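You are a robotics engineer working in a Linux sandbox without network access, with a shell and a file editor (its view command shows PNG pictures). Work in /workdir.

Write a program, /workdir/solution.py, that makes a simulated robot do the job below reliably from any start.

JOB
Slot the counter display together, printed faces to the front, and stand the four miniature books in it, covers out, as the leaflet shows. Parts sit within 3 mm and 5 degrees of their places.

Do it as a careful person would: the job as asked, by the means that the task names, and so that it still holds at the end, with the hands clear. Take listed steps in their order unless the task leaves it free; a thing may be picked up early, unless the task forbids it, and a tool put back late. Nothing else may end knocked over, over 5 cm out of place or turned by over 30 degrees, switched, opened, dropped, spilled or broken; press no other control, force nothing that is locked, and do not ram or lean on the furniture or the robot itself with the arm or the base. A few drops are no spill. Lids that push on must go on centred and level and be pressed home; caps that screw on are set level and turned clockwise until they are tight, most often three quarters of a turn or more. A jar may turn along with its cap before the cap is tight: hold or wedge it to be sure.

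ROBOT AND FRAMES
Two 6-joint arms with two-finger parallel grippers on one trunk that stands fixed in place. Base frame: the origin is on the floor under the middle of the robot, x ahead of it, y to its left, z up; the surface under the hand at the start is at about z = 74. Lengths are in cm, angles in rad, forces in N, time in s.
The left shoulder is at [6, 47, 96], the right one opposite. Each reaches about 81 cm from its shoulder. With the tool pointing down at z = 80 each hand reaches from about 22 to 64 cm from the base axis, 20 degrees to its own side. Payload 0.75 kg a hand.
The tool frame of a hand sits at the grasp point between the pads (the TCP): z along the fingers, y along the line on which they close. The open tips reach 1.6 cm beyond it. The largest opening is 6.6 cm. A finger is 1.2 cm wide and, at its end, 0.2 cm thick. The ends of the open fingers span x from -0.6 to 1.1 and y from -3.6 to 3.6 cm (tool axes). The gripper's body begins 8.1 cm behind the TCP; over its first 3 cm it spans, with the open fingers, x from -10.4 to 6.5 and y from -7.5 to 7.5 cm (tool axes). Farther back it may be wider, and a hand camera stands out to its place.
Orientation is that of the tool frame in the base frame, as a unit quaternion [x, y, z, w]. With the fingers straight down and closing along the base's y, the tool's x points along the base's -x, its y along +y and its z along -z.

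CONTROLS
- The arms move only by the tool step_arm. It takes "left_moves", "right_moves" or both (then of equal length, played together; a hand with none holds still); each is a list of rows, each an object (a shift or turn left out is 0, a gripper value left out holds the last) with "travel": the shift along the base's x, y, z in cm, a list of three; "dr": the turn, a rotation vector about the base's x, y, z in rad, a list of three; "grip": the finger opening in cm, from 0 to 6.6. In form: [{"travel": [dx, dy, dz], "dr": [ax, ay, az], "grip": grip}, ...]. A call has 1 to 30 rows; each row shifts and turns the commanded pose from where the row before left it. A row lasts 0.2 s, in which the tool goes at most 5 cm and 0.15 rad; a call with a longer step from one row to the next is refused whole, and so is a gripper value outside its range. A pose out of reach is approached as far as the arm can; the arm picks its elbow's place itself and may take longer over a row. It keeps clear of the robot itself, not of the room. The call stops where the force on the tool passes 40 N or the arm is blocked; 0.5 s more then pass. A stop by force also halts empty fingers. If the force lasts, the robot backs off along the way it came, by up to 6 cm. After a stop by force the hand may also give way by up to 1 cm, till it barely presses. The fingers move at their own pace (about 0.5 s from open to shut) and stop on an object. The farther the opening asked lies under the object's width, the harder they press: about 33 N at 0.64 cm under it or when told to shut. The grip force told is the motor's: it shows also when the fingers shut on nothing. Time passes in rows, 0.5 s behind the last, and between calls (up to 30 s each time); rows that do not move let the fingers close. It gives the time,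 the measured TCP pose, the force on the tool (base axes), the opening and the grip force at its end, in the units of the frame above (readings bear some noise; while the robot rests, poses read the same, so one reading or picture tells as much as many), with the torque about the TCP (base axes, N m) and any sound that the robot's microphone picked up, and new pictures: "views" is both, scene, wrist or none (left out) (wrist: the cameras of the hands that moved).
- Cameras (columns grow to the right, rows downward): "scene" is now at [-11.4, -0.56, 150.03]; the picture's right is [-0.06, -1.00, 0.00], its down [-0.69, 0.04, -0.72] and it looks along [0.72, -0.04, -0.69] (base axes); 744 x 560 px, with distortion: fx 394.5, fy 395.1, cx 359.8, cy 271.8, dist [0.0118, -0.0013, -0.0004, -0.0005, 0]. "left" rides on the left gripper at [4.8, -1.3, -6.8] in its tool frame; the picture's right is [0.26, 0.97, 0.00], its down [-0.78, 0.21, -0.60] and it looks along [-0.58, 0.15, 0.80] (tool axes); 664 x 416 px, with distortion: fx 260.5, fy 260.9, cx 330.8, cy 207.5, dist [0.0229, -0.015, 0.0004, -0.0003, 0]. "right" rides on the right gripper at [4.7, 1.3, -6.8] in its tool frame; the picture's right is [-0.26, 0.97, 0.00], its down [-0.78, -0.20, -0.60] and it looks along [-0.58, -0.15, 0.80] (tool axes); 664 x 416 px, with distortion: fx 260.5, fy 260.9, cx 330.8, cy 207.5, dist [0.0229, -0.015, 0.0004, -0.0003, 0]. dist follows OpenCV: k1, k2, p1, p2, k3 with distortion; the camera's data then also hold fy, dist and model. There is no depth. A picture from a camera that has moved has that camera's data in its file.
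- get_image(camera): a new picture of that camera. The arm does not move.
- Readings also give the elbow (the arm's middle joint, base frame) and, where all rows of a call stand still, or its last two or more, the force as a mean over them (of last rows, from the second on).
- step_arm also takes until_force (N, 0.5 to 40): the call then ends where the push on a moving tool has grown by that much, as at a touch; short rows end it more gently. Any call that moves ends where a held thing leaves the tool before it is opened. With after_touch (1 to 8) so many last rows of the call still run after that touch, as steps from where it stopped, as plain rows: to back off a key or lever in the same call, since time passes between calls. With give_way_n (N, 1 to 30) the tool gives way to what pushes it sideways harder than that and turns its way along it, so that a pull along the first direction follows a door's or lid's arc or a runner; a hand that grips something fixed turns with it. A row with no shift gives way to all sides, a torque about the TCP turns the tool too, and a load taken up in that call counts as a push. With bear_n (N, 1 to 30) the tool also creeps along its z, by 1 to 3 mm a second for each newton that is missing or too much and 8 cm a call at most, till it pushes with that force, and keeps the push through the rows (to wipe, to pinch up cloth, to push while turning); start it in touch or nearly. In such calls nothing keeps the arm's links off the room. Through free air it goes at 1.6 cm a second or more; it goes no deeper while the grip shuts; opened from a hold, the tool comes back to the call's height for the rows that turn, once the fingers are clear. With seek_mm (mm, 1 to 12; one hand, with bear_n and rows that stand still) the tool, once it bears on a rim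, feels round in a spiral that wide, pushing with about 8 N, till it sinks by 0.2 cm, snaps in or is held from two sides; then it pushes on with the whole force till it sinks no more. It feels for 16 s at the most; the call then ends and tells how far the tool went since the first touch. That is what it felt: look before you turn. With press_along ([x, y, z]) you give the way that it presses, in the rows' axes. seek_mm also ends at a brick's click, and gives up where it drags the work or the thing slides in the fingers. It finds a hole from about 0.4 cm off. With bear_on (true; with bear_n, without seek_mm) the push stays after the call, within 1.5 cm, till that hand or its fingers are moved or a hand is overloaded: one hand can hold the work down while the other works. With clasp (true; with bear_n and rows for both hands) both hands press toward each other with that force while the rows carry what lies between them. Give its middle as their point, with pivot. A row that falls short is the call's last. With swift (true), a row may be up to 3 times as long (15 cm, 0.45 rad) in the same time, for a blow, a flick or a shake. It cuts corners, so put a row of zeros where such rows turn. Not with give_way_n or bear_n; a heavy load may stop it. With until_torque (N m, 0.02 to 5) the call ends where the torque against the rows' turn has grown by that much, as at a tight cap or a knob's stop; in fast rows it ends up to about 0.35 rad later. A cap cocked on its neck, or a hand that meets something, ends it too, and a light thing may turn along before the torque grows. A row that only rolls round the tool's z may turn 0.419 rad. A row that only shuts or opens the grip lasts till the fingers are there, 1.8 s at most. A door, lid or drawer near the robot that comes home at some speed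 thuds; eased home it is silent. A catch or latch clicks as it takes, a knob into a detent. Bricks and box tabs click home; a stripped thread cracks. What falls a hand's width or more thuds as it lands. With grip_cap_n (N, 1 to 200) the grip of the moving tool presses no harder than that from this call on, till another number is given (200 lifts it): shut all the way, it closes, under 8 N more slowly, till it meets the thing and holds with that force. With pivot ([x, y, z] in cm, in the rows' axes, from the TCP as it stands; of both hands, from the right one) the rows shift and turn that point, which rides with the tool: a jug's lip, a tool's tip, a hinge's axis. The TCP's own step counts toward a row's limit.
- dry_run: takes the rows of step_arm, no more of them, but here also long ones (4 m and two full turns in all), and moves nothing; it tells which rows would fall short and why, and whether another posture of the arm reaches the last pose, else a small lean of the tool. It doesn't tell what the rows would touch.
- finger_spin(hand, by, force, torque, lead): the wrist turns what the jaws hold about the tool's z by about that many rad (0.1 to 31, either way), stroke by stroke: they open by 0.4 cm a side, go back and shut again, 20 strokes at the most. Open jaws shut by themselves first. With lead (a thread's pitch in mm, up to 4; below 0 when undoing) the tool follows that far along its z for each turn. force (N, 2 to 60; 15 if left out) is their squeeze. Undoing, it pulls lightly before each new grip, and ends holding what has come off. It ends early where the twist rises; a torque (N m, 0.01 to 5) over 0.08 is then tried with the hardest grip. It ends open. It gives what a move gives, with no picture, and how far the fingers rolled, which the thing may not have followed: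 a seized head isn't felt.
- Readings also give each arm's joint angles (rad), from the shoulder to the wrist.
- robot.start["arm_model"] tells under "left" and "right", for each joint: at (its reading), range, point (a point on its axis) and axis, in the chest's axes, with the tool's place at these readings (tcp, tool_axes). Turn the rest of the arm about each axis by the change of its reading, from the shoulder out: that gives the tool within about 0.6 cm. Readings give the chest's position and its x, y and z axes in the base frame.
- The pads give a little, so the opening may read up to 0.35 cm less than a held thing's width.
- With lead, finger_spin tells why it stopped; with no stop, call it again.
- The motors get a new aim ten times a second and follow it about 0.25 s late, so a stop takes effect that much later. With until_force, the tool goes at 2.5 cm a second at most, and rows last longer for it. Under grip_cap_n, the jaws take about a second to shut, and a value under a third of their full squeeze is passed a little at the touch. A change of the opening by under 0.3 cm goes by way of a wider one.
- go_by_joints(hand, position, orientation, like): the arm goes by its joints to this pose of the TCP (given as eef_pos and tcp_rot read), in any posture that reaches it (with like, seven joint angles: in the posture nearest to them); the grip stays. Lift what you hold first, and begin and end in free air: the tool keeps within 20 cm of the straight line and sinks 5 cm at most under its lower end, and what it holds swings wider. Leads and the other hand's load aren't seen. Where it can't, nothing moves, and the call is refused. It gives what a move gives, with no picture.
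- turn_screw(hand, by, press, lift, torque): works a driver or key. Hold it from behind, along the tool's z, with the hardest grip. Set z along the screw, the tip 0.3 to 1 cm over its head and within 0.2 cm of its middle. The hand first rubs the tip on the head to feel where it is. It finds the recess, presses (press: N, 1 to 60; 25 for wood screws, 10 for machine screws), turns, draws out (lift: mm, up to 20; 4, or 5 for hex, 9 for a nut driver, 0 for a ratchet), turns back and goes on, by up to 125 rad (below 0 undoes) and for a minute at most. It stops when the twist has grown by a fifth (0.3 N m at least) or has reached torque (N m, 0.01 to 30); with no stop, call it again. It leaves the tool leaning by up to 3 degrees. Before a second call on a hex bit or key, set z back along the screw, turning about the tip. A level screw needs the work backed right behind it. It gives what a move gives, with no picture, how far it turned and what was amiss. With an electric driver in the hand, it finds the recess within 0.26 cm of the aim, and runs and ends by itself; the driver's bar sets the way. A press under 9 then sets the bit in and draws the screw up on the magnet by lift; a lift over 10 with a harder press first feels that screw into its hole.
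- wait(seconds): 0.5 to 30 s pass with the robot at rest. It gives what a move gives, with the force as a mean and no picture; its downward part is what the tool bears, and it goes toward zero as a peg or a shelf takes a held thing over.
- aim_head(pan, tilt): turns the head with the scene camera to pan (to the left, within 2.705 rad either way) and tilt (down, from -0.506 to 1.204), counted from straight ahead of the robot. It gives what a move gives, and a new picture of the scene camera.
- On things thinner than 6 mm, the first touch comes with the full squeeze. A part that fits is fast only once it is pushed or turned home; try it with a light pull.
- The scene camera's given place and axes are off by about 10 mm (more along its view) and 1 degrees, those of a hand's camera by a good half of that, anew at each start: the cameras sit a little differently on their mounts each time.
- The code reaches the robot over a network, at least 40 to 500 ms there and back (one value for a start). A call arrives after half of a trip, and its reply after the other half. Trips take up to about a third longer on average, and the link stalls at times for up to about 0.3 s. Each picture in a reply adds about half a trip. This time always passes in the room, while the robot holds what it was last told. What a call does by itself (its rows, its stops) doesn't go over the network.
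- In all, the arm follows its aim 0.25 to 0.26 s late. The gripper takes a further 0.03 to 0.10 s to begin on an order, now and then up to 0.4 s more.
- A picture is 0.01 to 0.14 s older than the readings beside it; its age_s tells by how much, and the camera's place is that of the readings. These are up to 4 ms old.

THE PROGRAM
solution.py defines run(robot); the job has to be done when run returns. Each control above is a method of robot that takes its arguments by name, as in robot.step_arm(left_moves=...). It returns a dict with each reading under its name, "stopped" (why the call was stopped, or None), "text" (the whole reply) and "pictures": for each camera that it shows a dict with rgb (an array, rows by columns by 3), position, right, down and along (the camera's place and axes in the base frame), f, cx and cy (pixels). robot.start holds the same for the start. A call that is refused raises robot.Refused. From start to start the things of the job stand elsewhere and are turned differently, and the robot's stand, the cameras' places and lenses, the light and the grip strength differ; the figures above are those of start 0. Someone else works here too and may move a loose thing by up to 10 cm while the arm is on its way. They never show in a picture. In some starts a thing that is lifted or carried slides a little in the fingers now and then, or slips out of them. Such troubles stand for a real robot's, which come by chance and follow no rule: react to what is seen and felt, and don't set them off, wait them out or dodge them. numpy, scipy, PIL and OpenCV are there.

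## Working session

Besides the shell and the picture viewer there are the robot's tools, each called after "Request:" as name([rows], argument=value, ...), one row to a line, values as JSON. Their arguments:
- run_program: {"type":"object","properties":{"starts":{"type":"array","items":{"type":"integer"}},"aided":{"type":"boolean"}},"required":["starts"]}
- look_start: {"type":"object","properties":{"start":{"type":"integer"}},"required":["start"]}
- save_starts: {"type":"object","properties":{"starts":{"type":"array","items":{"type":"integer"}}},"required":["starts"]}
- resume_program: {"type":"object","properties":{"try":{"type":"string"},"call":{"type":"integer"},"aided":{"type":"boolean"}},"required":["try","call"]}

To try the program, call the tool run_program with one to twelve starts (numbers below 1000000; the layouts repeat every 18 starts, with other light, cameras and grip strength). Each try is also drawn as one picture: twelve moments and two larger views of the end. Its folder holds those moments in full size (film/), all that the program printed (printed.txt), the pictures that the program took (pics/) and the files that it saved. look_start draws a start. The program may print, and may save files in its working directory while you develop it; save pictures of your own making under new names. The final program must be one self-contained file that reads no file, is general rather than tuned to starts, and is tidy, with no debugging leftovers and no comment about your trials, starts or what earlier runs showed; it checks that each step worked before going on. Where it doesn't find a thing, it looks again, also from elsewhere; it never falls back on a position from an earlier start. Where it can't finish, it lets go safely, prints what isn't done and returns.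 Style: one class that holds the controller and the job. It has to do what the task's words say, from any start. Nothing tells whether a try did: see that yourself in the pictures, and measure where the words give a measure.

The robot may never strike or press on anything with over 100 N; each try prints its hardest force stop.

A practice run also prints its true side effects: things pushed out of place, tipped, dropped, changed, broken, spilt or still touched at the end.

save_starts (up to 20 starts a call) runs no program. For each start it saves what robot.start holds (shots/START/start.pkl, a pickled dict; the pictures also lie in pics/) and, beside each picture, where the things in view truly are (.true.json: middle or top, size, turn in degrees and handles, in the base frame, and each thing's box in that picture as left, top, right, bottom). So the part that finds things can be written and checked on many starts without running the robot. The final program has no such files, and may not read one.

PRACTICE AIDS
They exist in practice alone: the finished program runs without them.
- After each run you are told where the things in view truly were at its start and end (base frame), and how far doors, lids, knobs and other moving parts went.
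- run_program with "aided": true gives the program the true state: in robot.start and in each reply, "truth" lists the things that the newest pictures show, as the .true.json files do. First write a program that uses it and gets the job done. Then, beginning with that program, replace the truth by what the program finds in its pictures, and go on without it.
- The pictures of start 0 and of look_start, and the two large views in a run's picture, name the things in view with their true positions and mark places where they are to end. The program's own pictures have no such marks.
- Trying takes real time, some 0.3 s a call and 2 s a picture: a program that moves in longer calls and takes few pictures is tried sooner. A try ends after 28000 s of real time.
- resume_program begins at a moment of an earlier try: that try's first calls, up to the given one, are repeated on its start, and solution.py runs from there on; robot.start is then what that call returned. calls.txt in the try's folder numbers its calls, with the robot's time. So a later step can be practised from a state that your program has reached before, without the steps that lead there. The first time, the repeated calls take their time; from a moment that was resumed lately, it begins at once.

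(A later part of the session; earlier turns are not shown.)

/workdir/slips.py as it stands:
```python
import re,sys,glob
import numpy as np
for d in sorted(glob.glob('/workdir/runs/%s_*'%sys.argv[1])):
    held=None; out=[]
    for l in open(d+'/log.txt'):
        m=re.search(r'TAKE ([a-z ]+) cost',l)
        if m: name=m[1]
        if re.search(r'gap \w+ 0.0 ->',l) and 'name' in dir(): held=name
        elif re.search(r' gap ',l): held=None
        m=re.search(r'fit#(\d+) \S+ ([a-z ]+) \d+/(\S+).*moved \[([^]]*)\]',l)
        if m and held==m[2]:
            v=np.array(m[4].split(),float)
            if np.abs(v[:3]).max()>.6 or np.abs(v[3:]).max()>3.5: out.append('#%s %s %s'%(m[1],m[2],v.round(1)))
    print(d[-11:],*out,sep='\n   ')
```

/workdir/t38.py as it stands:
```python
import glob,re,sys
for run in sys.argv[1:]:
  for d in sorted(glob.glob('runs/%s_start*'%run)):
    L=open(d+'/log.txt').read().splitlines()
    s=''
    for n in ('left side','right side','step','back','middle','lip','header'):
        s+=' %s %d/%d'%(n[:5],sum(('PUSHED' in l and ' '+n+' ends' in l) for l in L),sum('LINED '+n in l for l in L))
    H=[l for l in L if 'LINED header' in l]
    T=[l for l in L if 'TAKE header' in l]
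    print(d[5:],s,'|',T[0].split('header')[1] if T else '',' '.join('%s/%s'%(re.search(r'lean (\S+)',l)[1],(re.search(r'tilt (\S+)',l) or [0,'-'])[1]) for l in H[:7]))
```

```bash
cd /workdir && cp -r src tmp/src_v8 && ./sm 029; python3 t38.py 029 | tail -40; python3 slips.py 029
```

```text
== runs/029_start112
left side@205(.00) right side@341(.03) step@432(.15) back@574(.04) middle@714(.00) lip@809(.00) header@880(.03) red@1006(.19) red@1066(.16) yellow@1143(.13) green@1215(.15) blue@1290(.21) blue@1376(.51) blue@1438(.09) left side [.1 -.03 .] right side [-.06 -.1 .] step [.06 .15 .] yaw -1 back [.03 0 .] yaw -1 middle [.04 -.01 .] lip [.01 -.03 -.] yaw -1 header [.16 .04 .] red [-.05 .14 -.] green [.12 -.14 -.] yaw -1 yellow [-.04 .15 -.] yaw 1 blue [-.04 -.04 -.] 
  The display is assembled and the books are in it. 

== runs/029_start113
left side@227(.05) right side@307(.08) step@406(.19) step@456(.10) back@582(.06) middle@698(.00) lip@804(.00) header@885(.01) red@987(.18) red@1033(.07) yellow@1118(.10) green@1243(.46) green@1311(.10) blue@1396(.23) blue@1468(.32) blue@1552(.18) left side [-.01 -.01 -.] right side [.01 .01 -.] step [.04 .16 .] yaw -180 back [.05 .03 -.] middle [.08 .02 -.] lip [.03 -.02 -.] header [.05 .03 .] red [. -.04 -.] yaw 1 green [-.07 -.02 -.] yellow [.09 -.03 -.] blue [-.04 -.1 -.] 
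  The display is assembled and the books are in it. 

== runs/029_start114
left side@185(.02) right side@255(.01) step@335(.05) back@435(.06) middle@552(.00) lip@638(.00) header@712(.06) red@803(.13) yellow@884(.05) 
  Trouble: the left arm was stopped: stopped in row 19 (left hand): the held thing left the tool; the commanded pose is now the measured one 
  at [assemble, fit_in, fit_in, fetch, travel, play, send] 
  Trouble: the green is not to be seen 
  at [take_stock, take_stock, seek] 
  Trouble: the green is not to be seen 
  at [take_stock, take_stock, seek] 
  Trouble: the green is not to be seen 
  at [take_stock, take_stock, seek] 
  Trouble: the green is not to be seen 
  at [take_stock, take_stock, seek] 
  Trouble: the green is not to be seen 
  at [take_stock, take_stock, seek] 
  Trouble: the green is not to be seen 
  at [take_stock, take_stock, seek] left side [-.06 -.07 .] right side [.01 -.02 .] step [.04 .03 .] yaw 1 back [-.02 .03 .] middle [.04 -.06 .] lip [.03 .03 -.] header [.07 -.03 .] red [.12 -.07 -.] yellow [.05 -.04 -.] yaw 1 
  Not in place: green, blue 

== runs/029_start115
put-step left side@182(.02) right side@246(.03) step@319(.08) back@426(.04) middle@504(.00) lip@575(.00) header@636(.10) red@739(.09) yellow@796(.13) green@851(.09) blue@935(.07) left side [-.08 -.02 .] right side [0 .07 .] step [-.02 .11 .] yaw -180 back [.03 -.04 .] middle [.01 -.01 .] lip [.07 -.03 -.] header [-.11 -.08 .] red [.03 -.1 -.] yaw 1 green [-.09 .1 -.] yaw 1 yellow [0 .09 -.] yaw 1 blue [-.09 -.08 -.] yaw 1 
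  The display is assembled and the books are in it. 

== runs/029_start116
put-step left side@171(.03) right side@228(.03) step@314(.06) back@407(.02) middle@487(.02) lip@560(.07) header@627(.03) red@691(.13) yellow@753(.07) blue@820(.09) green@883(.10) left side [-.01 -.01 -.] right side [.01 .01 -.] step [.12 .11 .] back [-.01 -.06 -.] middle [.02 -.06 -.] lip [.03 -.02 -.] header [.05 .03 .] red [.06 .04 -.] yaw 1 green [.01 -.08 -.] yaw 1 yellow [.01 .03 -.] yaw 1 blue [-.06 .04 -.] yaw 1 
  The display is assembled and the books are in it. 

== runs/029_start117
left side@163(.04) right side@215(.02) step@287(.17) step@334(.21) step@381(.17) back@490(.04) middle@571(.00) lip@656(.00) header@727(.04) 
  Trouble: the blue is not where it was 
  at [assemble, next_book, check_facing, check_facing] red@837(.15) yellow@896(.08) green@965(.23) green@1003(.07) blue@1070(.11) left side [-.08 .02 .] right side [-.01 .03 .] step [-.1 .02 .] yaw -179 back [-.04 -.04 .] middle [-.02 -.09 .] lip [.02 -.07 -.] header [.05 -.09 .] yaw 1 red [-.08 -.11 -.] yaw 2 green [.02 -.02 -.] yellow [.13 -.02 -.] yaw 1 blue [.04 -.06 -.] yaw 1 
  The display is assembled and the books are in it. 

== runs/029_start118
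left side@147(.03) right side@212(.00) step@309(.14) back@419(.08) middle@516(.01) lip@589(.00) header@674(.06) red@770(.20) red@832(.23) red@877(.04) yellow@949(.10) green@1031(.06) blue@1121(.15) left side [-.05 -.04 .] right side [.09 -.1 .] step [.2 .14 .] yaw -180 back [.05 .06 .] middle [.11 .03 .] lip [-.03 0 -.] header [-.09 .03 .] red [-.03 .06 -.] yaw 1 green [-.04 .05 -.] yaw 1 yellow [-.01 .09 -.] yaw 1 blue [-.08 0 -.] yaw 1 
  The display is assembled and the books are in it. 

== runs/029_start119
left side@129(.05) right side@204(.09) step@296(.08) back@391(.00) middle@482(.00) lip@558(.01) header@623(.19) header@670(.02) red@800(.10) yellow@864(.17) yellow@903(.05) green@971(.18) green@1028(.10) blue@1102(.20) blue@1153(.05) left side [-.04 .03 .] right side [-.05 .02 .] step [.01 .11 .] yaw -180 back [. .01 .] middle [0 -.01 .] lip [-.06 -.12 -.] header [. .01 .] red [-.08 -.07 -.] yaw 1 green [-.02 -.1 -.] yellow [-.01 .02 -.] yaw 1 blue [0 -.1 -.] yaw 1 
  The display is assembled and the books are in it. 

== runs/029_start120
left side@178(.01) right side@250(.00) step@335(.16) back@453(.07) middle@556(.00) lip@641(.00) header@702(.02) 
  Trouble: the left arm was stopped: stopped in row 10 (left hand): the held thing left the tool; the commanded pose is now the measured one 
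  at [assemble, fit_in, fit_in, fetch, travel, play, send] 
  Trouble: the red is not to be seen 
  at [take_stock, take_stock, seek] 
  Trouble: the red is not to be seen 
  at [take_stock, take_stock, seek] 
  Trouble: the red is not to be seen 
  at [take_stock, take_stock, seek] 
  Trouble: the red is not to be seen 
  at [take_stock, take_stock, seek] 
  Trouble: the red is not to be seen 
  at [take_stock, take_stock, seek] 
  Trouble: the red is not to be seen 
  at [take_stock, take_stock, seek] left side [.01 -.03 .] right side [-.14 -.01 .] step [-.01 -.02 .] back [.05 -.09 .] yaw -1 middle [.02 -.01 .] yaw -1 lip [.02 -.07 -.] yaw -1 header [.1 0 .] yaw -1 
  Not in place: red, green, yellow, blue 

== runs/029_start121
put-step left side@169(.02) right side@226(.00) step@329(.11) back@436(.02) middle@528(.04) lip@607(.01) header@717(.03) red@800(.12) yellow@857(.09) green@923(.13) blue@986(.04) left side [.05 -.12 .] right side [-.03 -.02 .] step [.12 .02 .] back [.04 0 .] middle [.05 .02 .] lip [.01 0 -.] header [.04 0 .] red [.22 -.03 -.] yaw 1 green [.04 -.06 -.] yellow [0 .1 -.] yaw 1 blue [.04 .02 -.] 
  The display is assembled and the books are in it. 

== runs/029_start122
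left side@174(.02) right side@238(.00) step@345(.09) back@450(.02) middle@545(.02) lip@637(.02) header@712(.13) red@796(.07) yellow@875(.18) yellow@920(.16) green@992(.09) blue@1075(.16) left side [-.04 .07 .] right side [-.05 -.02 .] step [-.02 .11 .] yaw -180 back [-.06 .01 .] middle [.01 -.01 .] lip [-.06 -.07 -.] header [-.2 -.03 .] red [-.05 -.05 -.] yaw 1 green [. .05 -.] yaw 1 yellow [.08 -.18 -.] blue [-.09 -.08 -.] yaw 1 
  The display is assembled and the books are in it. 

== runs/029_start123
left side@141(.03) right side@208(.01) step@299(.09) back@450(.03) middle@554(.00) lip@644(.00) header@718(.09) yellow@802(.12) green@889(.11) blue@983(.11) 
  Trouble: the left arm was stopped: stopped in row 6 (left hand): the held thing left the tool; the commanded pose is now the measured one 
  at [assemble, fit_in, fit_in, fetch, take, take, slide, slide, play, send] red@1123(.20) red@1172(.13) left side [.1 .11 .] right side [0 .07 .] step [-.11 .16 .] yaw -180 back [-.15 .06 .] middle [-.08 .04 .] lip [-.1 .06 -.] header [-.15 .06 .] red [-.05 -.05 -.] yaw -1 green [-.12 .23 -.] yellow [.04 -.04 -.] yaw 1 blue [.01 .1 -.] 
  The display is assembled and the books are in it. 

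029_start112  left  4/3 right 3/2 step 2/1 back 6/3 middl 6/2 lip 3/1 heade 3/1 |  cost 0.0 tilt 0 -0.4/1
029_start113  left  3/2 right 2/1 step 3/2 back 5/2 middl 5/1 lip 3/1 heade 2/1 |  cost 0.0 tilt 0 -0.2/0
029_start114  left  2/1 right 2/1 step 1/1 back 4/1 middl 7/3 lip 3/1 heade 2/1 |  cost 0.0 tilt 0 -0.2/0
029_start115  left  2/1 right 3/2 step 1/1 back 5/2 middl 5/1 lip 3/1 heade 3/1 |  cost 0.0 tilt 0 0.3/1
029_start116  left  2/1 right 2/1 step 2/1 back 5/2 middl 5/1 lip 3/1 heade 2/1 |  cost 0.3 tilt 10 -0.0/1
029_start117  left  2/1 right 2/1 step 4/3 back 5/2 middl 5/1 lip 3/1 heade 2/1 |  cost 0.0 tilt 0 0.7/1
029_start118  left  2/1 right 2/1 step 1/1 back 4/1 middl 5/1 lip 3/1 heade 2/1 |  cost 0.7 tilt 20 0.5/0
029_start119  left  2/1 right 3/2 step 3/1 back 4/1 middl 5/1 lip 3/1 heade 4/2 |  cost 0.3 tilt 10 -0.3/1 -0.6/1
029_start120  left  3/2 right 2/1 step 1/1 back 5/2 middl 5/1 lip 3/1 heade 2/1 |  cost 0.0 tilt 0 -0.2/1
029_start121  left  2/1 right 2/1 step 2/1 back 4/1 middl 5/1 lip 3/1 heade 4/2 |  cost 0.7 tilt 20 0.2/1 0.2/0
029_start122  left  2/1 right 2/1 step 3/1 back 4/1 middl 5/1 lip 3/1 heade 2/1 |  cost 0.7 tilt 20 -0.3/1
029_start123  left  2/1 right 2/1 step 3/1 back 6/3 middl 6/2 lip 3/1 heade 3/1 |  cost 0.0 tilt 0 0.1/0
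29_start112
   #28 right side [ 0.8 -0.   0.5  0.  -2.6  0.8]
   #29 right side [ 0.9 -0.   0.4  1.1 -3.1  2.2]
   #30 right side [  3.8  -0.1  -0.   -0.8 -18.1   0.9]
   #31 right side [-2.1  0.   1.2  1.7 11.7  1. ]
   #39 right side [-0.7 -0.1 -0.1  0.4  2.8  0.4]
   #42 right side [-0.1 -0.  -0.9  1.  -1.4  0.1]
   #43 right side [-0.4  0.3 -0.8  0.5  1.1 -0.9]
   #101 header [ 0.8 -0.1 -0.5  0.1 -4.1 -0. ]
29_start113
   #61 middle [-0.  -0.1 -0.7 -0.2  0.7 -0. ]
   #123 green [ 0.1 -0.6  0.1 -4.2 -0.5 -0. ]
   #128 green [ 0.  -0.9  0.1 -6.2 -0.3 -0.2]
   #140 blue [ 0.  -0.3 -0.8 -0.9  0.  -0. ]
   #141 blue [-0.  -0.4 -0.7 -0.7  0.2 -0. ]
29_start114
   #75 header [ 0.1 -0.  -0.6 -0.2 -0.7  0.1]
29_start115
29_start116
   #42 back [ 0.6 -0.1  0.1 -0.3 -2.3  0.1]
   #81 red [ 0.1 -0.3 -0.7 -2.6 -1.2 -0.2]
   #112 green [-0.  -0.2 -0.7 -1.6 -0.2  0. ]
29_start117
29_start118
29_start119
   #19 right side [-0.6 -0.2  0.2 -1.2  3.2 -0.1]
29_start120
   #20 right side [ 0.6  0.1 -0.7  0.5 -0.6  0.5]
   #32 step [ 0.3  0.  -0.2  0.3 -4.4 -0.3]
   #41 back [-0.9  0.  -0.  -0.3  3.3 -0.1]
29_start121
29_start122
29_start123
   #36 back [-0.3 -0.2 -0.6 -0.6  1.7  0. ]
   #37 back [-0.2  0.  -1.3 -0.2  1.5 -0. ]
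   #125 red [-0.  -0.5 -0.2 -3.6 -0.8  0.5]
```

```bash
cd /workdir && wc -l src/* && cat src/a_geom* src/b_vision*
```

```text
   257 src/a_geom.py
   216 src/b_vision.py
   148 src/c_fit.py
   129 src/d_arm.py
    96 src/e_search.py
   141 src/f_plan.py
   450 src/g_core.py
   109 src/h_stock.py
   218 src/i_take.py
   211 src/j_fit.py
    56 src/k_books.py
    64 src/l_job.py
     4 src/z_run.py
  2099 total
"""Slots the counter display together and stands the four books in it.

Lengths are in cm.  A pose is a 4 x 4 matrix.  A part's own axes have x to the
right, y to the back and z up, with the origin under the middle of its foot.
"""
from collections import Counter
from contextlib import suppress
from itertools import product
from types import SimpleNamespace as Record

import cv2
import numpy as np
from scipy.sparse.csgraph import dijkstra
from scipy.spatial.transform import Rotation

TABLE_Z = 74.0
BOARD = 0.8
SPACING = 0.15
DEG = np.pi / 180
HANDS = ("left", "right")
BOOKS = ("red", "green", "yellow", "blue")


# ---------------------------------------------------------------- poses

def shift(x=0.0, y=0.0, z=0.0):
    return twist([x, y, z, 0, 0, 0])


def turn(x=0.0, y=0.0, z=0.0):
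    """The pose of a rotation vector that is given in degrees."""
    return twist([0, 0, 0, x * DEG, y * DEG, z * DEG])


def twist(six):
    pose = np.eye(4)
    pose[:3, :3] = cv2.Rodrigues(np.array(six[3:], float))[0]
    pose[:3, 3] = six[:3]
    return pose


def rotvec(matrix):
    return Rotation.from_matrix(matrix[:3, :3]).as_rotvec()


def untwist(pose):
    return np.concatenate([pose[:3, 3], rotvec(pose)])


def inverse(pose):
    back = np.eye(4)
    back[:3, :3] = pose[:3, :3].T
    back[:3, 3] = -pose[:3, 3] @ pose[:3, :3]
    return back


def carry(pose, points):
    return np.asarray(points, float) @ pose[:3, :3].T + pose[:3, 3]


def yaw_of(pose):
    return np.arctan2(pose[1, 0], pose[0, 0]) / DEG


def wrap(degrees):
    return (degrees + 180) % 360 - 180


def spread(x, y, z, about_x, about_y, about_z):
    """Standard deviations of a pose, given in cm and degrees."""
    return np.array([x, y, z, about_x * DEG, about_y * DEG, about_z * DEG])


# ---------------------------------------------------------------- shapes

# Log brightness (facing up), redness and blueness, relative to the table.
PAINTS = {
    "table": (0.0, 0.0, 0.0), "room": (-0.6, 0.0, 0.0),
    "plinth": (-0.57, 0.16, 0.31), "bevel": (-0.75, 0.16, 0.31), "slot": (-1.3, 0.15, 0.3),
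    "violet": (-0.2, 0.25, 0.25), "pink": (0.05, 0.37, 0.17), "teal": (-0.33, -0.54, 0.28),
    "gold": (-0.17, 0.22, -0.95), "wood": (-0.78, 0.25, -0.35), "rim": (0.05, 0.12, 0.08),
    "step": (0.2, 0.04, 0.1), "clip": (0.05, 0.03, -0.02), "pages": (0.13, 0.07, -0.16),
    "plain": (0.25, 0.04, -0.03), "dot": (0.1, 0.05, -0.05), "spot": (-0.25, 0.15, 0.3),
    "red": (-0.82, 0.92, -0.65), "green": (-0.5, -0.38, -0.15),
    "yellow": (-0.25, 0.18, -1.1), "blue": (-0.55, -0.29, 0.55),
}
SHADE = 0.55
LIGHT = 0.35


def tone(paint, up):
    """The colour to expect of a face whose normal has this upward part."""
    return np.array(PAINTS[paint]) - [SHADE * (1 - max(up, -0.3)), 0, 0]


def prism(outline, front, back, paints):
    """An anticlockwise outline in x and z, drawn out from y = front to back.

    paints are those of the front and of the back, and a function that gives
    the paint of the wall between two points of the outline."""
    outline = [tuple(point) for point in outline]
    sides = list(zip(outline, outline[1:] + outline[:1]))
    faces, edges = [], []
    cuts = sorted({x for x, _ in outline})
    for a, b in zip(cuts, cuts[1:]):
        spans = [np.interp([a, b], *zip(*sorted(side))) for side in sides
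                 if min(side)[0] <= a and max(side)[0] >= b]
        low, high = sorted(spans, key=sum)
        strip = [(a, low[0]), (b, low[1]), (b, high[1]), (a, high[0])]
        faces.append(([(x, front, z) for x, z in strip], paints[0]))
        faces.append(([(x, back, z) for x, z in strip[::-1]], paints[1]))
    for p, q in sides:
        wall = [(p[0], front, p[1]), (p[0], back, p[1]), (q[0], back, q[1]), (q[0], front, q[1])]
        faces.append((wall, paints[2](p, q)))
        edges += [(wall[0], wall[3]), (wall[1], wall[2]), (wall[0], wall[1])]
    return faces, edges


def block(xs, ys, zs, paint, front=None, left=None):
    outline = [(xs[0], zs[0]), (xs[1], zs[0]), (xs[1], zs[1]), (xs[0], zs[1])]
    walls = lambda p, q: left if left and p[0] == q[0] == xs[0] else paint
    return prism(outline, *ys, (front or paint, front or paint, walls))


def card(outline, paint, back=None):
    return prism(outline, -0.15, 0.15, (paint, back or paint, lambda p, q: "rim"))


def solid(pieces, boxes=None, dots=(), dot_paints=None, marks=None):
    """Faces for casting rays, points along the edges for fitting, boxes to keep clear of.

    marks are spots, their normal and two paints: they show the first paint,
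    and the spots that lie opposite show the second."""
    quads = np.array([quad for faces, _ in pieces for quad, _ in faces], float)
    normals = np.cross(quads[:, 2] - quads[:, 0], quads[:, 3] - quads[:, 1])
    areas = np.linalg.norm(normals, axis=1) / 2
    points, ways, order, line = [], [], [], []
    for number, (a, b) in enumerate(np.array([e for _, edges in pieces for e in edges], float)):
        length = np.linalg.norm(b - a)
        count = int(max(1, length // SPACING))
        points.append(a + np.outer((np.arange(count) + 0.5) / count, b - a))
        ways.append(np.tile((b - a) / length, (count, 1)))
        order.append(np.arange(count) - count // 2)
        line.append(np.full(count, number))
    printed = sum(map(len, points))
    angles = np.arange(16) * np.pi / 8
    for x, z in dots:
        points.append(np.c_[x + 0.55 * np.cos(angles), np.full(16, -0.151), z + 0.55 * np.sin(angles)])
        ways.append(np.c_[-np.sin(angles), np.zeros(16), np.cos(angles)])
        order.append(np.arange(16))
        line.append(np.full(16, len(line)))
    points, order = np.vstack(points), np.concatenate(order)
    printed = np.arange(len(points)) >= printed
    low, high = quads.min((0, 1)), quads.max((0, 1))
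    return Record(
        quads=quads, normals=normals / (2 * areas[:, None]), areas=areas,
        paints=np.array([PAINTS[paint] for faces, _ in pieces for _, paint in faces]),
        points=points, ways=np.vstack(ways), order=order, line=np.concatenate(line),
        printed=printed, dot_paints=dot_paints, marks=marks, low=low, high=high,
        boxes=np.array(boxes or [(low, high)], float), rim=points[(order % 8 == 0) & ~printed])


def cross_panel(height, slot, paint, rows, dot):
    outline = [(-9, 0)]
    for x in (-7.5, 7.5):
        outline += [(x - 0.33, 0), (x - 0.18, 0.15), (x - 0.18, slot),
                    (x + 0.18, slot), (x + 0.18, 0.15), (x + 0.33, 0)]
    outline += [(9, 0), (9, height - 0.4), (8.6, height), (-8.6, height), (-9, height - 0.4)]
    dots = [(x, height - 1.6 - 3 * row) for x in np.linspace(-6.5, 6.5, 7) for row in range(rows)]
    return solid([card(outline, paint, "plain")], dots=dots, dot_paints=(dot, paint))


def make_shapes():
    groove = [(-10, 0), (10, 0), (10, 2)]
    for x in (7.5, -7.5):
        groove += [(x + 0.33, 2), (x + 0.18, 1.85), (x + 0.18, 0.6),
                   (x - 0.18, 0.6), (x - 0.18, 1.85), (x - 0.33, 2)]
    groove.append((-10, 2))
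    walls = lambda p, q: ("plinth" if {p[1], q[1]} <= {0, 2} else "bevel" if 2 in (p[1], q[1]) else "slot")
    side = [(-5.8, 0), (5.8, 0), (6, 0.2), (6, 15.2), (5.8, 15.4), (4.15, 15.4), (3.98, 15.23),
            (3.98, 9.9), (3.62, 9.9), (3.62, 15.23), (3.45, 15.4), (-0.45, 9.35), (-0.62, 9.18),
            (-0.62, 5.95), (-0.98, 5.95), (-0.98, 9.18), (-1.15, 9.35), (-4.2, 5.0), (-4.37, 4.83),
            (-4.37, 3.2), (-4.73, 3.2), (-4.73, 4.83), (-4.9, 5.0), (-6, 5.0), (-6, 0.2)]
    sign = [(-7.5, 2), (7.5, 2), (7.5, 6.8), (7.15, 7.65), (6.3, 8), (-6.3, 8), (-7.15, 7.65), (-7.5, 6.8)]

    def rails(x, y, long, gap, top, across=True):
        spans = [(-gap / 2 - 0.4, -gap / 2), (gap / 2, gap / 2 + 0.4)]
        if across:
            return [block((x - long, x + long), (y + a, y + b), (BOARD, top), "wood") for a, b in spans]
        return [block((x + a, x + b), (y - long, y + long), (BOARD, top), "wood") for a, b in spans]

    shapes = {
        "plinth": solid([prism(groove, -6.06, 6.06, ("plinth", "plinth", walls)),
                         block((-10, 10), (-7.3, -6.06), (0, 2), "plinth"),
                         block((-10, 10), (6.06, 7.3), (0, 2), "plinth"),
                         block((-6, 6), (-7.32, -7.3), (0.45, 1.55), "gold")],
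                        marks=(corners(np.linspace(-5, 5, 11), [-7.33], [0.85, 1.15]), (0, -1, 0), "gold", "plinth")),
        "step": solid([block((-7.2, 7.2), (-2, 2), (0, 6), "step")]),
        "back": cross_panel(17, 8.5, "pink", 5, "spot"),
        "middle": cross_panel(8.8, 4.55, "teal", 3, "dot"),
        "lip": cross_panel(3.6, 1.8, "pink", 1, "dot"),
        "header": solid([card(sign, "gold", "plain"),
                         block((-3.5, 3.5), (-0.45, -0.18), (0, 2.8), "clip"),
                         (block((-3.5, 3.5), (0.18, 0.45), (0, 2.8), "clip")[0], [])]),
        "side holder": solid([block((-10, 10), (-13.5, 13.5), (0, BOARD), "wood")]
                             + rails(-3.5, 6, 5, 0.38, 2.2, False) + rails(3.5, 6, 5, 0.38, 2.2, False),
                             [((-10, -13.5, 0), (10, 13.5, BOARD)), ((-4.2, 1, 0), (4.2, 11, 2.2))]),
        "cross holder": solid([block((-10, 10), (-15, 15), (0, BOARD), "wood")]
                              + rails(0, -13, 6, 0.38, 2) + rails(0, 0.5, 2.5, 1.0, 2)
                              + rails(0, 6.8, 6, 0.38, 2) + rails(0, 12.2, 6, 0.38, 2),
                              [((-10, -15, 0), (10, 15, BOARD)), ((-6, -13.7, 0), (6, -12.3, 2)), ((-6, -0.5, 0), (6, 13, 2))]),
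    }
    stairs = [((x, -0.15, 0), (6, 0.15, z)) for x, z in
              ((-6, 5), (-4.2, 6.4), (-3.2, 7.9), (-2.2, 9.4), (-0.45, 10.9), (0.5, 12.4), (1.5, 13.9), (2.5, 15.4))]
    shapes["left side"] = shapes["right side"] = solid([card(side, "violet")], stairs)
    for book in BOOKS:
        spine = corners([-2.81], [-0.5, 0, 0.5], np.linspace(1, 7.2, 8))
        shapes[book] = solid([block((-2.8, 2.8), (-1.1, 1.1), (0, 8.2), "pages", book, book)],
                             marks=(spine, (-1, 0, 0), book, "pages"))
    return shapes


def finger_points(gap, sign):
    """The corners of a finger's blade and of its root, in the tool's axes."""
    blade = [(0.78, 0, 1.73), (-0.2, 0, 1.73), (0.78, 0.22, 1.73), (-0.2, 0.22, 1.73),
             (1.64, 0.43, -2.5), (1.64, 2.03, -2.5), (-1.73, 0.43, -2.5), (-1.73, 2.03, -2.5)]
    root = [(x, y, z) for x, z in ((1.7, -2.5), (2.75, -3.5), (2.95, -4.6), (2.7, -6.2), (2.0, -8.1),
                                   (-1.73, -2.5), (-2.64, -5), (-2.64, -8.1))
            for y in (0.43 - 0.1 * (z + 2.5), 2.2 - 0.25 * max(z + 2.5, -3))]
    return [(np.array(part) + [0, gap / 2, 0]) * [1, sign, 1] for part in (blade, root)]


def finger_shape(gap):
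    """The three edges of each finger that its own camera sees in outline."""
    lines = [((0.78, 0, 1.735), (-0.197, 0, 1.735), 0.25, 0.75, 5),
             ((-0.197, 0, 1.735), (-2.638, 0.68, -5), 0.06, 0.8, 20),
             ((0.781, 0.216, 1.735), (1.642, 2.035, -2.5), 0.06, 0.8, 20)]
    points, ways, inner = [], [], []
    for sign in (1, -1):
        for a, b, first, last, count in lines:
            along = np.linspace(first, last, count)[:, None]
            spots = (np.add(a, along * np.subtract(b, a)) + [0, gap / 2, 0]) * [1, sign, 1]
            points.append(spots)
            ways.append(np.tile(np.subtract(b, a) * [1, sign, 1], (count, 1)))
            inner.append(np.c_[np.full(count, 0.2), np.full(count, sign * (gap / 2 + 0.4)), spots[:, 2] - 0.6])
    line = np.concatenate([np.full(len(spots), number) for number, spots in enumerate(points)])
    return np.vstack(points), np.vstack(ways), np.vstack(inner), line


def corners(xs, ys, zs):
    return np.array([(x, y, z) for x in xs for y in ys for z in zs], float)


HAND_BOXES = np.array([[(-2.4, -7.5, -11.2), (2.4, 7.5, -8.1)],
                       [(-3, -3.5, -22), (3, 3.5, -11)],
                       [(-10.6, -2.3, -15.5), (-3, 2.3, -9.8)],
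                       [(2.4, -2.5, -9.0), (6.5, 2.5, -6.5)]])


# ---------------------------------------------------------------- pictures

def colours_of(logs):
    """Brightness, redness and blueness, from the logarithms of red, green and blue."""
    return cv2.transform(logs, np.array([[1 / 3, 1 / 3, 1 / 3], [1, -1, 0], [-0.5, -0.5, 1]], np.float32))


def develop(picture, white):
    """A picture with its lens data, and its colours in the terms of PAINTS.  Burnt-out highlights are taken for white."""
    rgb = picture["rgb"].astype(np.float32)
    logs = np.log(rgb / np.float32(white) + 0.02)
    logs = np.where(rgb >= 253, logs.max(2, keepdims=True), logs)
    return Record(rgb=rgb, colours=colours_of(logs), size=np.array(rgb.shape[1::-1]),
                  focal=np.array([picture["f"], picture.get("fy", picture["f"])]),
                  centre=np.array([picture["cx"], picture["cy"]]),
                  dist=np.array(picture.get("dist", np.zeros(5)), float), maps={})


def table_white(picture):
    """The red, green and blue of the table's top in a picture."""
    view = develop(picture, 255)
    pixels = project(view, carry(inverse(camera_pose(picture)), corners(range(34, 68), range(-55, 56), [TABLE_Z])))
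    spots = lookup(cv2.blur(view.rgb, (5, 5)), pixels[within(view, pixels, 5), None])
    logs, sound = np.log(spots[:, 0] + 1), spots.max((1, 2)) < 251
    if sound.sum() < 100:
        raise RuntimeError("the table is not to be seen")
    colours = colours_of(logs[:, None])[:, 0]
    grey = bright = sound & (colours[:, 0] >= np.percentile(colours[sound, 0], 55))
    for reach in (0.2, 0.1, 0.05):
        apart = np.hypot(*(colours[:, 1:] - np.median(colours[grey, 1:], 0)).T)
        grey = bright & (apart <= max(reach, np.percentile(apart[bright], 10)))
    return np.exp(np.percentile(colours[grey | ~sound, 0], 50) + np.median(logs[grey] - colours[grey, :1], 0))


def camera_pose(picture):
    pose = np.eye(4)
    axes = np.array([picture["right"], picture["down"], picture["along"]], float).T
    pose[:3, :3] = Rotation.from_matrix(axes).as_matrix()
    pose[:3, 3] = picture["position"]
    return pose


def project(view, points):
    """The pixels of points that are given in the camera's axes."""
    flat = points[..., :2] / np.maximum(points[..., 2:], 0.05)
    x, y = flat[..., 0], flat[..., 1]
    square = np.minimum(x * x + y * y, 3.0)
    k1, k2, p1, p2 = view.dist[:4]
    bent = flat * (1 + square * (k1 + k2 * square))[..., None]
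    bent[..., 0] += 2 * p1 * np.clip(x * y, -2, 2) + p2 * (square + 2 * np.minimum(x * x, 3))
    bent[..., 1] += 2 * p2 * np.clip(x * y, -2, 2) + p1 * (square + 2 * np.minimum(y * y, 3))
    return bent * view.focal + view.centre


def within(view, pixels, margin):
    return np.all((pixels > margin) & (pixels < view.size - 1 - margin), axis=-1)


def lookup(image, pixels):
    pixels = pixels.astype(np.float32)
    return cv2.remap(image, pixels[..., 0], pixels[..., 1], cv2.INTER_LINEAR, borderMode=cv2.BORDER_REPLICATE)


def hull_mask(view, hulls):
    """Where convex things, given by their corners in the camera's axes, show."""
    mask = np.zeros(view.size[::-1], np.uint8)
    steps = np.linspace(0, 1, 9)[:, None, None, None]
    for hull in hulls:
        if hull[:, 2].min() < 1:
            hull = (hull[:, None] * steps + hull[None] * (1 - steps)).reshape(-1, 3)
        hull = hull[hull[:, 2] > 0.4]
        if len(hull) > 2:
            outline = cv2.convexHull(np.round(project(view, hull)).astype(np.int32))
            cv2.fillConvexPoly(mask, outline, 1)
    return mask


def table_front(view, camera):
    """The x of the table's near edge, where the picture first becomes as light and grey as the table's top."""
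    xs, ys = np.arange(18, 44, 0.25), np.arange(-45, 46, 1.5)
    pixels = project(view, carry(inverse(camera), corners(xs, ys, [TABLE_Z]))).reshape(len(xs), len(ys), 2)
    colours = lookup(view.colours, pixels)
    top = np.mean((colours[..., 0] > -0.25) & (np.linalg.norm(colours[..., 1:], axis=2) < 0.08), axis=1)
    if top.max() < 0.25:
        raise RuntimeError("the table is not to be seen")
    return xs[np.argmax(top > 0.5 * top.max())]


def cast(bodies, camera, rays, front=0.0):
    """The depth and the expected colour of what rays (x, y, 1) meet first.

    bodies are pairs of a shape and its pose in the camera's axes.  The table begins at x = front."""
    up = camera[2, :3]
    slope = rays @ up
    depth = np.where(slope < -1e-3, (TABLE_Z - camera[2, 3]) / np.minimum(slope, -1e-3), 1e4)
    spot = camera[:2, 3] + depth[:, None] * (rays @ camera[:2, :3].T)
    on_table = (spot[:, 0] > front) & (spot[:, 0] < 90) & (np.abs(spot[:, 1]) < 70)
    colour = np.where(on_table[:, None], PAINTS["table"], PAINTS["room"])
    for shape, pose in bodies:
        quads, normals = carry(pose, shape.quads), shape.normals @ pose[:3, :3].T
        offsets = np.einsum("fi,fi->f", quads[:, 0], normals)
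        facing = np.flatnonzero((offsets < 0) & (quads[..., 2].max(1) > 0))
        chosen = np.arange(len(rays))
        if len(facing) and quads[..., 2].min() > 0.1:
            flat = (quads[..., :2] / quads[..., 2:]).reshape(-1, 2)
            chosen = np.flatnonzero(np.all((rays[:, :2] >= flat.min(0)) & (rays[:, :2] <= flat.max(0)), 1))
        if not len(facing) or not len(chosen):
            continue
        quads = quads[facing]
        walls = np.cross(np.roll(quads, -1, 1), quads).transpose(1, 2, 0)
        ray, face = np.nonzero((rays[chosen] @ walls).min(0) >= 0)
        ray, face = chosen[ray], facing[face]
        far = offsets[face] / np.minimum(np.einsum("ni,ni->n", rays[ray], normals[face]), -1e-9)
        order = np.argsort(-far)
        order = order[far[order] < depth[ray[order]]]
        ray, face = ray[order], face[order]
        depth[ray] = far[order]
        colour[ray] = shape.paints[face]
        colour[ray, 0] -= SHADE * (1 - np.maximum(normals[face] @ up, -0.3))
    return depth, colour


def image_normals(view, points, ways):
    """The normals of edges in the picture, and their pixels for each cm."""
    run = (ways[:, :2] - points[:, :2] / points[:, 2:] * ways[:, 2:]) / points[:, 2:] * view.focal[0]
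    pace = np.linalg.norm(run, axis=1) + 1e-6
    return np.c_[run[:, 1], -run[:, 0]] / pace[:, None], pace


def visible_edges(view, camera, bodies, wanted, pitch):
    """Points on the edges of the wanted bodies that the camera should see.

    They lie about pitch pixels apart and come with the colours that are to be
    expected before and behind the edge."""
    found = []
    for number, name in enumerate(wanted):
        shape, pose = bodies[name]
        points = carry(pose, shape.points)
        normal, pace = image_normals(view, points, shape.ways @ pose[:3, :3].T)
        stride = 2 ** np.clip(np.round(np.log2(pitch / (pace * SPACING))), 0, np.where(shape.printed, 2, 6))
        legible = points @ pose[:3, 1] / (points ** 2).sum(1) * view.focal[0] > 2.5 * view.aside
        keep = ((shape.order % stride == 0) & (legible | ~shape.printed) & (points[:, 2] > 2)
                & within(view, project(view, points), 3))
        found.append([column[keep] for column in (np.full(len(keep), name), shape.line + 1000 * number,
                                                  points, normal, shape.printed)])
    name, line, points, normal, printed = columns = [np.concatenate(column) for column in zip(*found)]
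    if len(name):
        keep = lookup(view.hidden, project(view, points)[:, None])[:, 0] == 0
        keep &= cast(bodies.values(), camera, points / points[:, 2:])[0] > points[:, 2] - 0.03
        name, line, points, normal, printed = (column[keep] for column in columns)
    rays, beside = points / points[:, 2:], np.c_[normal, np.zeros(len(name))] * view.aside / view.focal[0]
    before, behind = np.split(cast(bodies.values(), camera, np.vstack([rays - beside, rays + beside]), view.front)[1], 2)
    for owner in np.unique(name[printed]):
        dots = printed & (name == owner)
        behind[dots], before[dots] = (tone(paint, 0) for paint in bodies[owner][0].dot_paints)
    keep = np.linalg.norm((behind - before) * [LIGHT, 1, 1], axis=1) > 0.08
    return Record(name=name[keep], line=line[keep], points=points[keep], normal=normal[keep],
                  before=before[keep], behind=behind[keep])


def edge_scores(view, edges, pixels):
    """How well the picture shows each expected edge at pixels along its normal."""
    weights = np.array([LIGHT, 1, 1], np.float32)
    along_edge = edges.normal[:, None, ::-1] * [1.0, -1.0]
    line = sum(lookup(view.colours, pixels + step * along_edge) for step in (-1, 0, 1)) / 3 * weights
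    line = cv2.blur(line, (3, 1))
    before, behind = line[:, :-8], line[:, 8:]
    want_before, want_behind = ((side * weights).astype(np.float32)[:, None] for side in (edges.before, edges.behind))
    want, rise = want_behind - want_before, behind - before
    size = np.linalg.norm(want, axis=2)
    along = np.maximum((rise * want).sum(2) / size, 0)
    agree = along / (np.linalg.norm(rise, axis=2) + 0.01)
    off = np.array([before - want_before, behind - want_behind])
    off[..., 0] -= np.clip(off[..., 0].mean(0), -1.3 * LIGHT, 0)
    misfit = (off ** 2).sum((0, 3)) / (0.1 + 0.25 * size) ** 2
    score = np.tanh(along / (0.05 + 0.3 * size)) * agree ** 2 / (1 + (misfit / 3) ** 2)
    return score * (lookup(view.hidden, pixels[:, 4:-4]) == 0)


def finger_edges(view, tool, hand):
    """Points on the outline of the camera's own fingers, with outward normals."""
    points, ways, inner, line = finger_shape(view.gap)
    points = carry(tool, points)
    normal, _ = image_normals(view, points, ways @ tool[:3, :3].T)
    outward = project(view, points) - project(view, carry(tool, inner))
    normal *= np.sign((outward * normal).sum(1))[:, None]
    return Record(name=np.full(len(points), hand), line=line, points=points, normal=normal)


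def finger_scores(view, edges, pixels):
    """How well a black finger ends at pixels along each normal."""
    line = cv2.blur(lookup(view.colours, pixels), (3, 1))
    before, behind = line[:, :-8], line[:, 8:]
    black = (before[..., 0] < -0.9) & (np.linalg.norm(before[..., 1:], axis=2) < 0.3)
    return black * np.tanh(np.maximum(behind[..., 0] - np.maximum(before[..., 0], -1.7), 0) / 0.6)


def edge_peaks(view, pixels, steps, score):
    """The places where the colour changes most steeply, with their scores."""
    raw = cv2.blur(lookup(view.rgb, pixels), (3, 1))
    steep = np.linalg.norm(raw[:, 5:-3] - raw[:, 3:-5], axis=2)
    left, middle, right = steep[:, :-2], steep[:, 1:-1], steep[:, 2:]
    fine = 0.5 * (left - right) / np.minimum(left - 2 * middle + right, -1e-3)
    places = steps[1:-1] + (steps[1] - steps[0]) * np.clip(fine, -0.5, 0.5)
    worth = score[:, 1:-1] * (middle > left) * (middle >= right) * middle / (middle + 2)
    best = np.argsort(-worth, axis=1)[:, :4]
    return np.take_along_axis(places, best, 1), np.take_along_axis(worth, best, 1)


def edge_pull(view, camera, points, normal):
    """Pixels along the normal for each cm that points move along the base's axes."""
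    sideways = normal * view.focal / points[:, 2:]
    inward = -(sideways * points[:, :2]).sum(1) / points[:, 2]
    return np.c_[sideways, inward] @ camera[:3, :3].T
```

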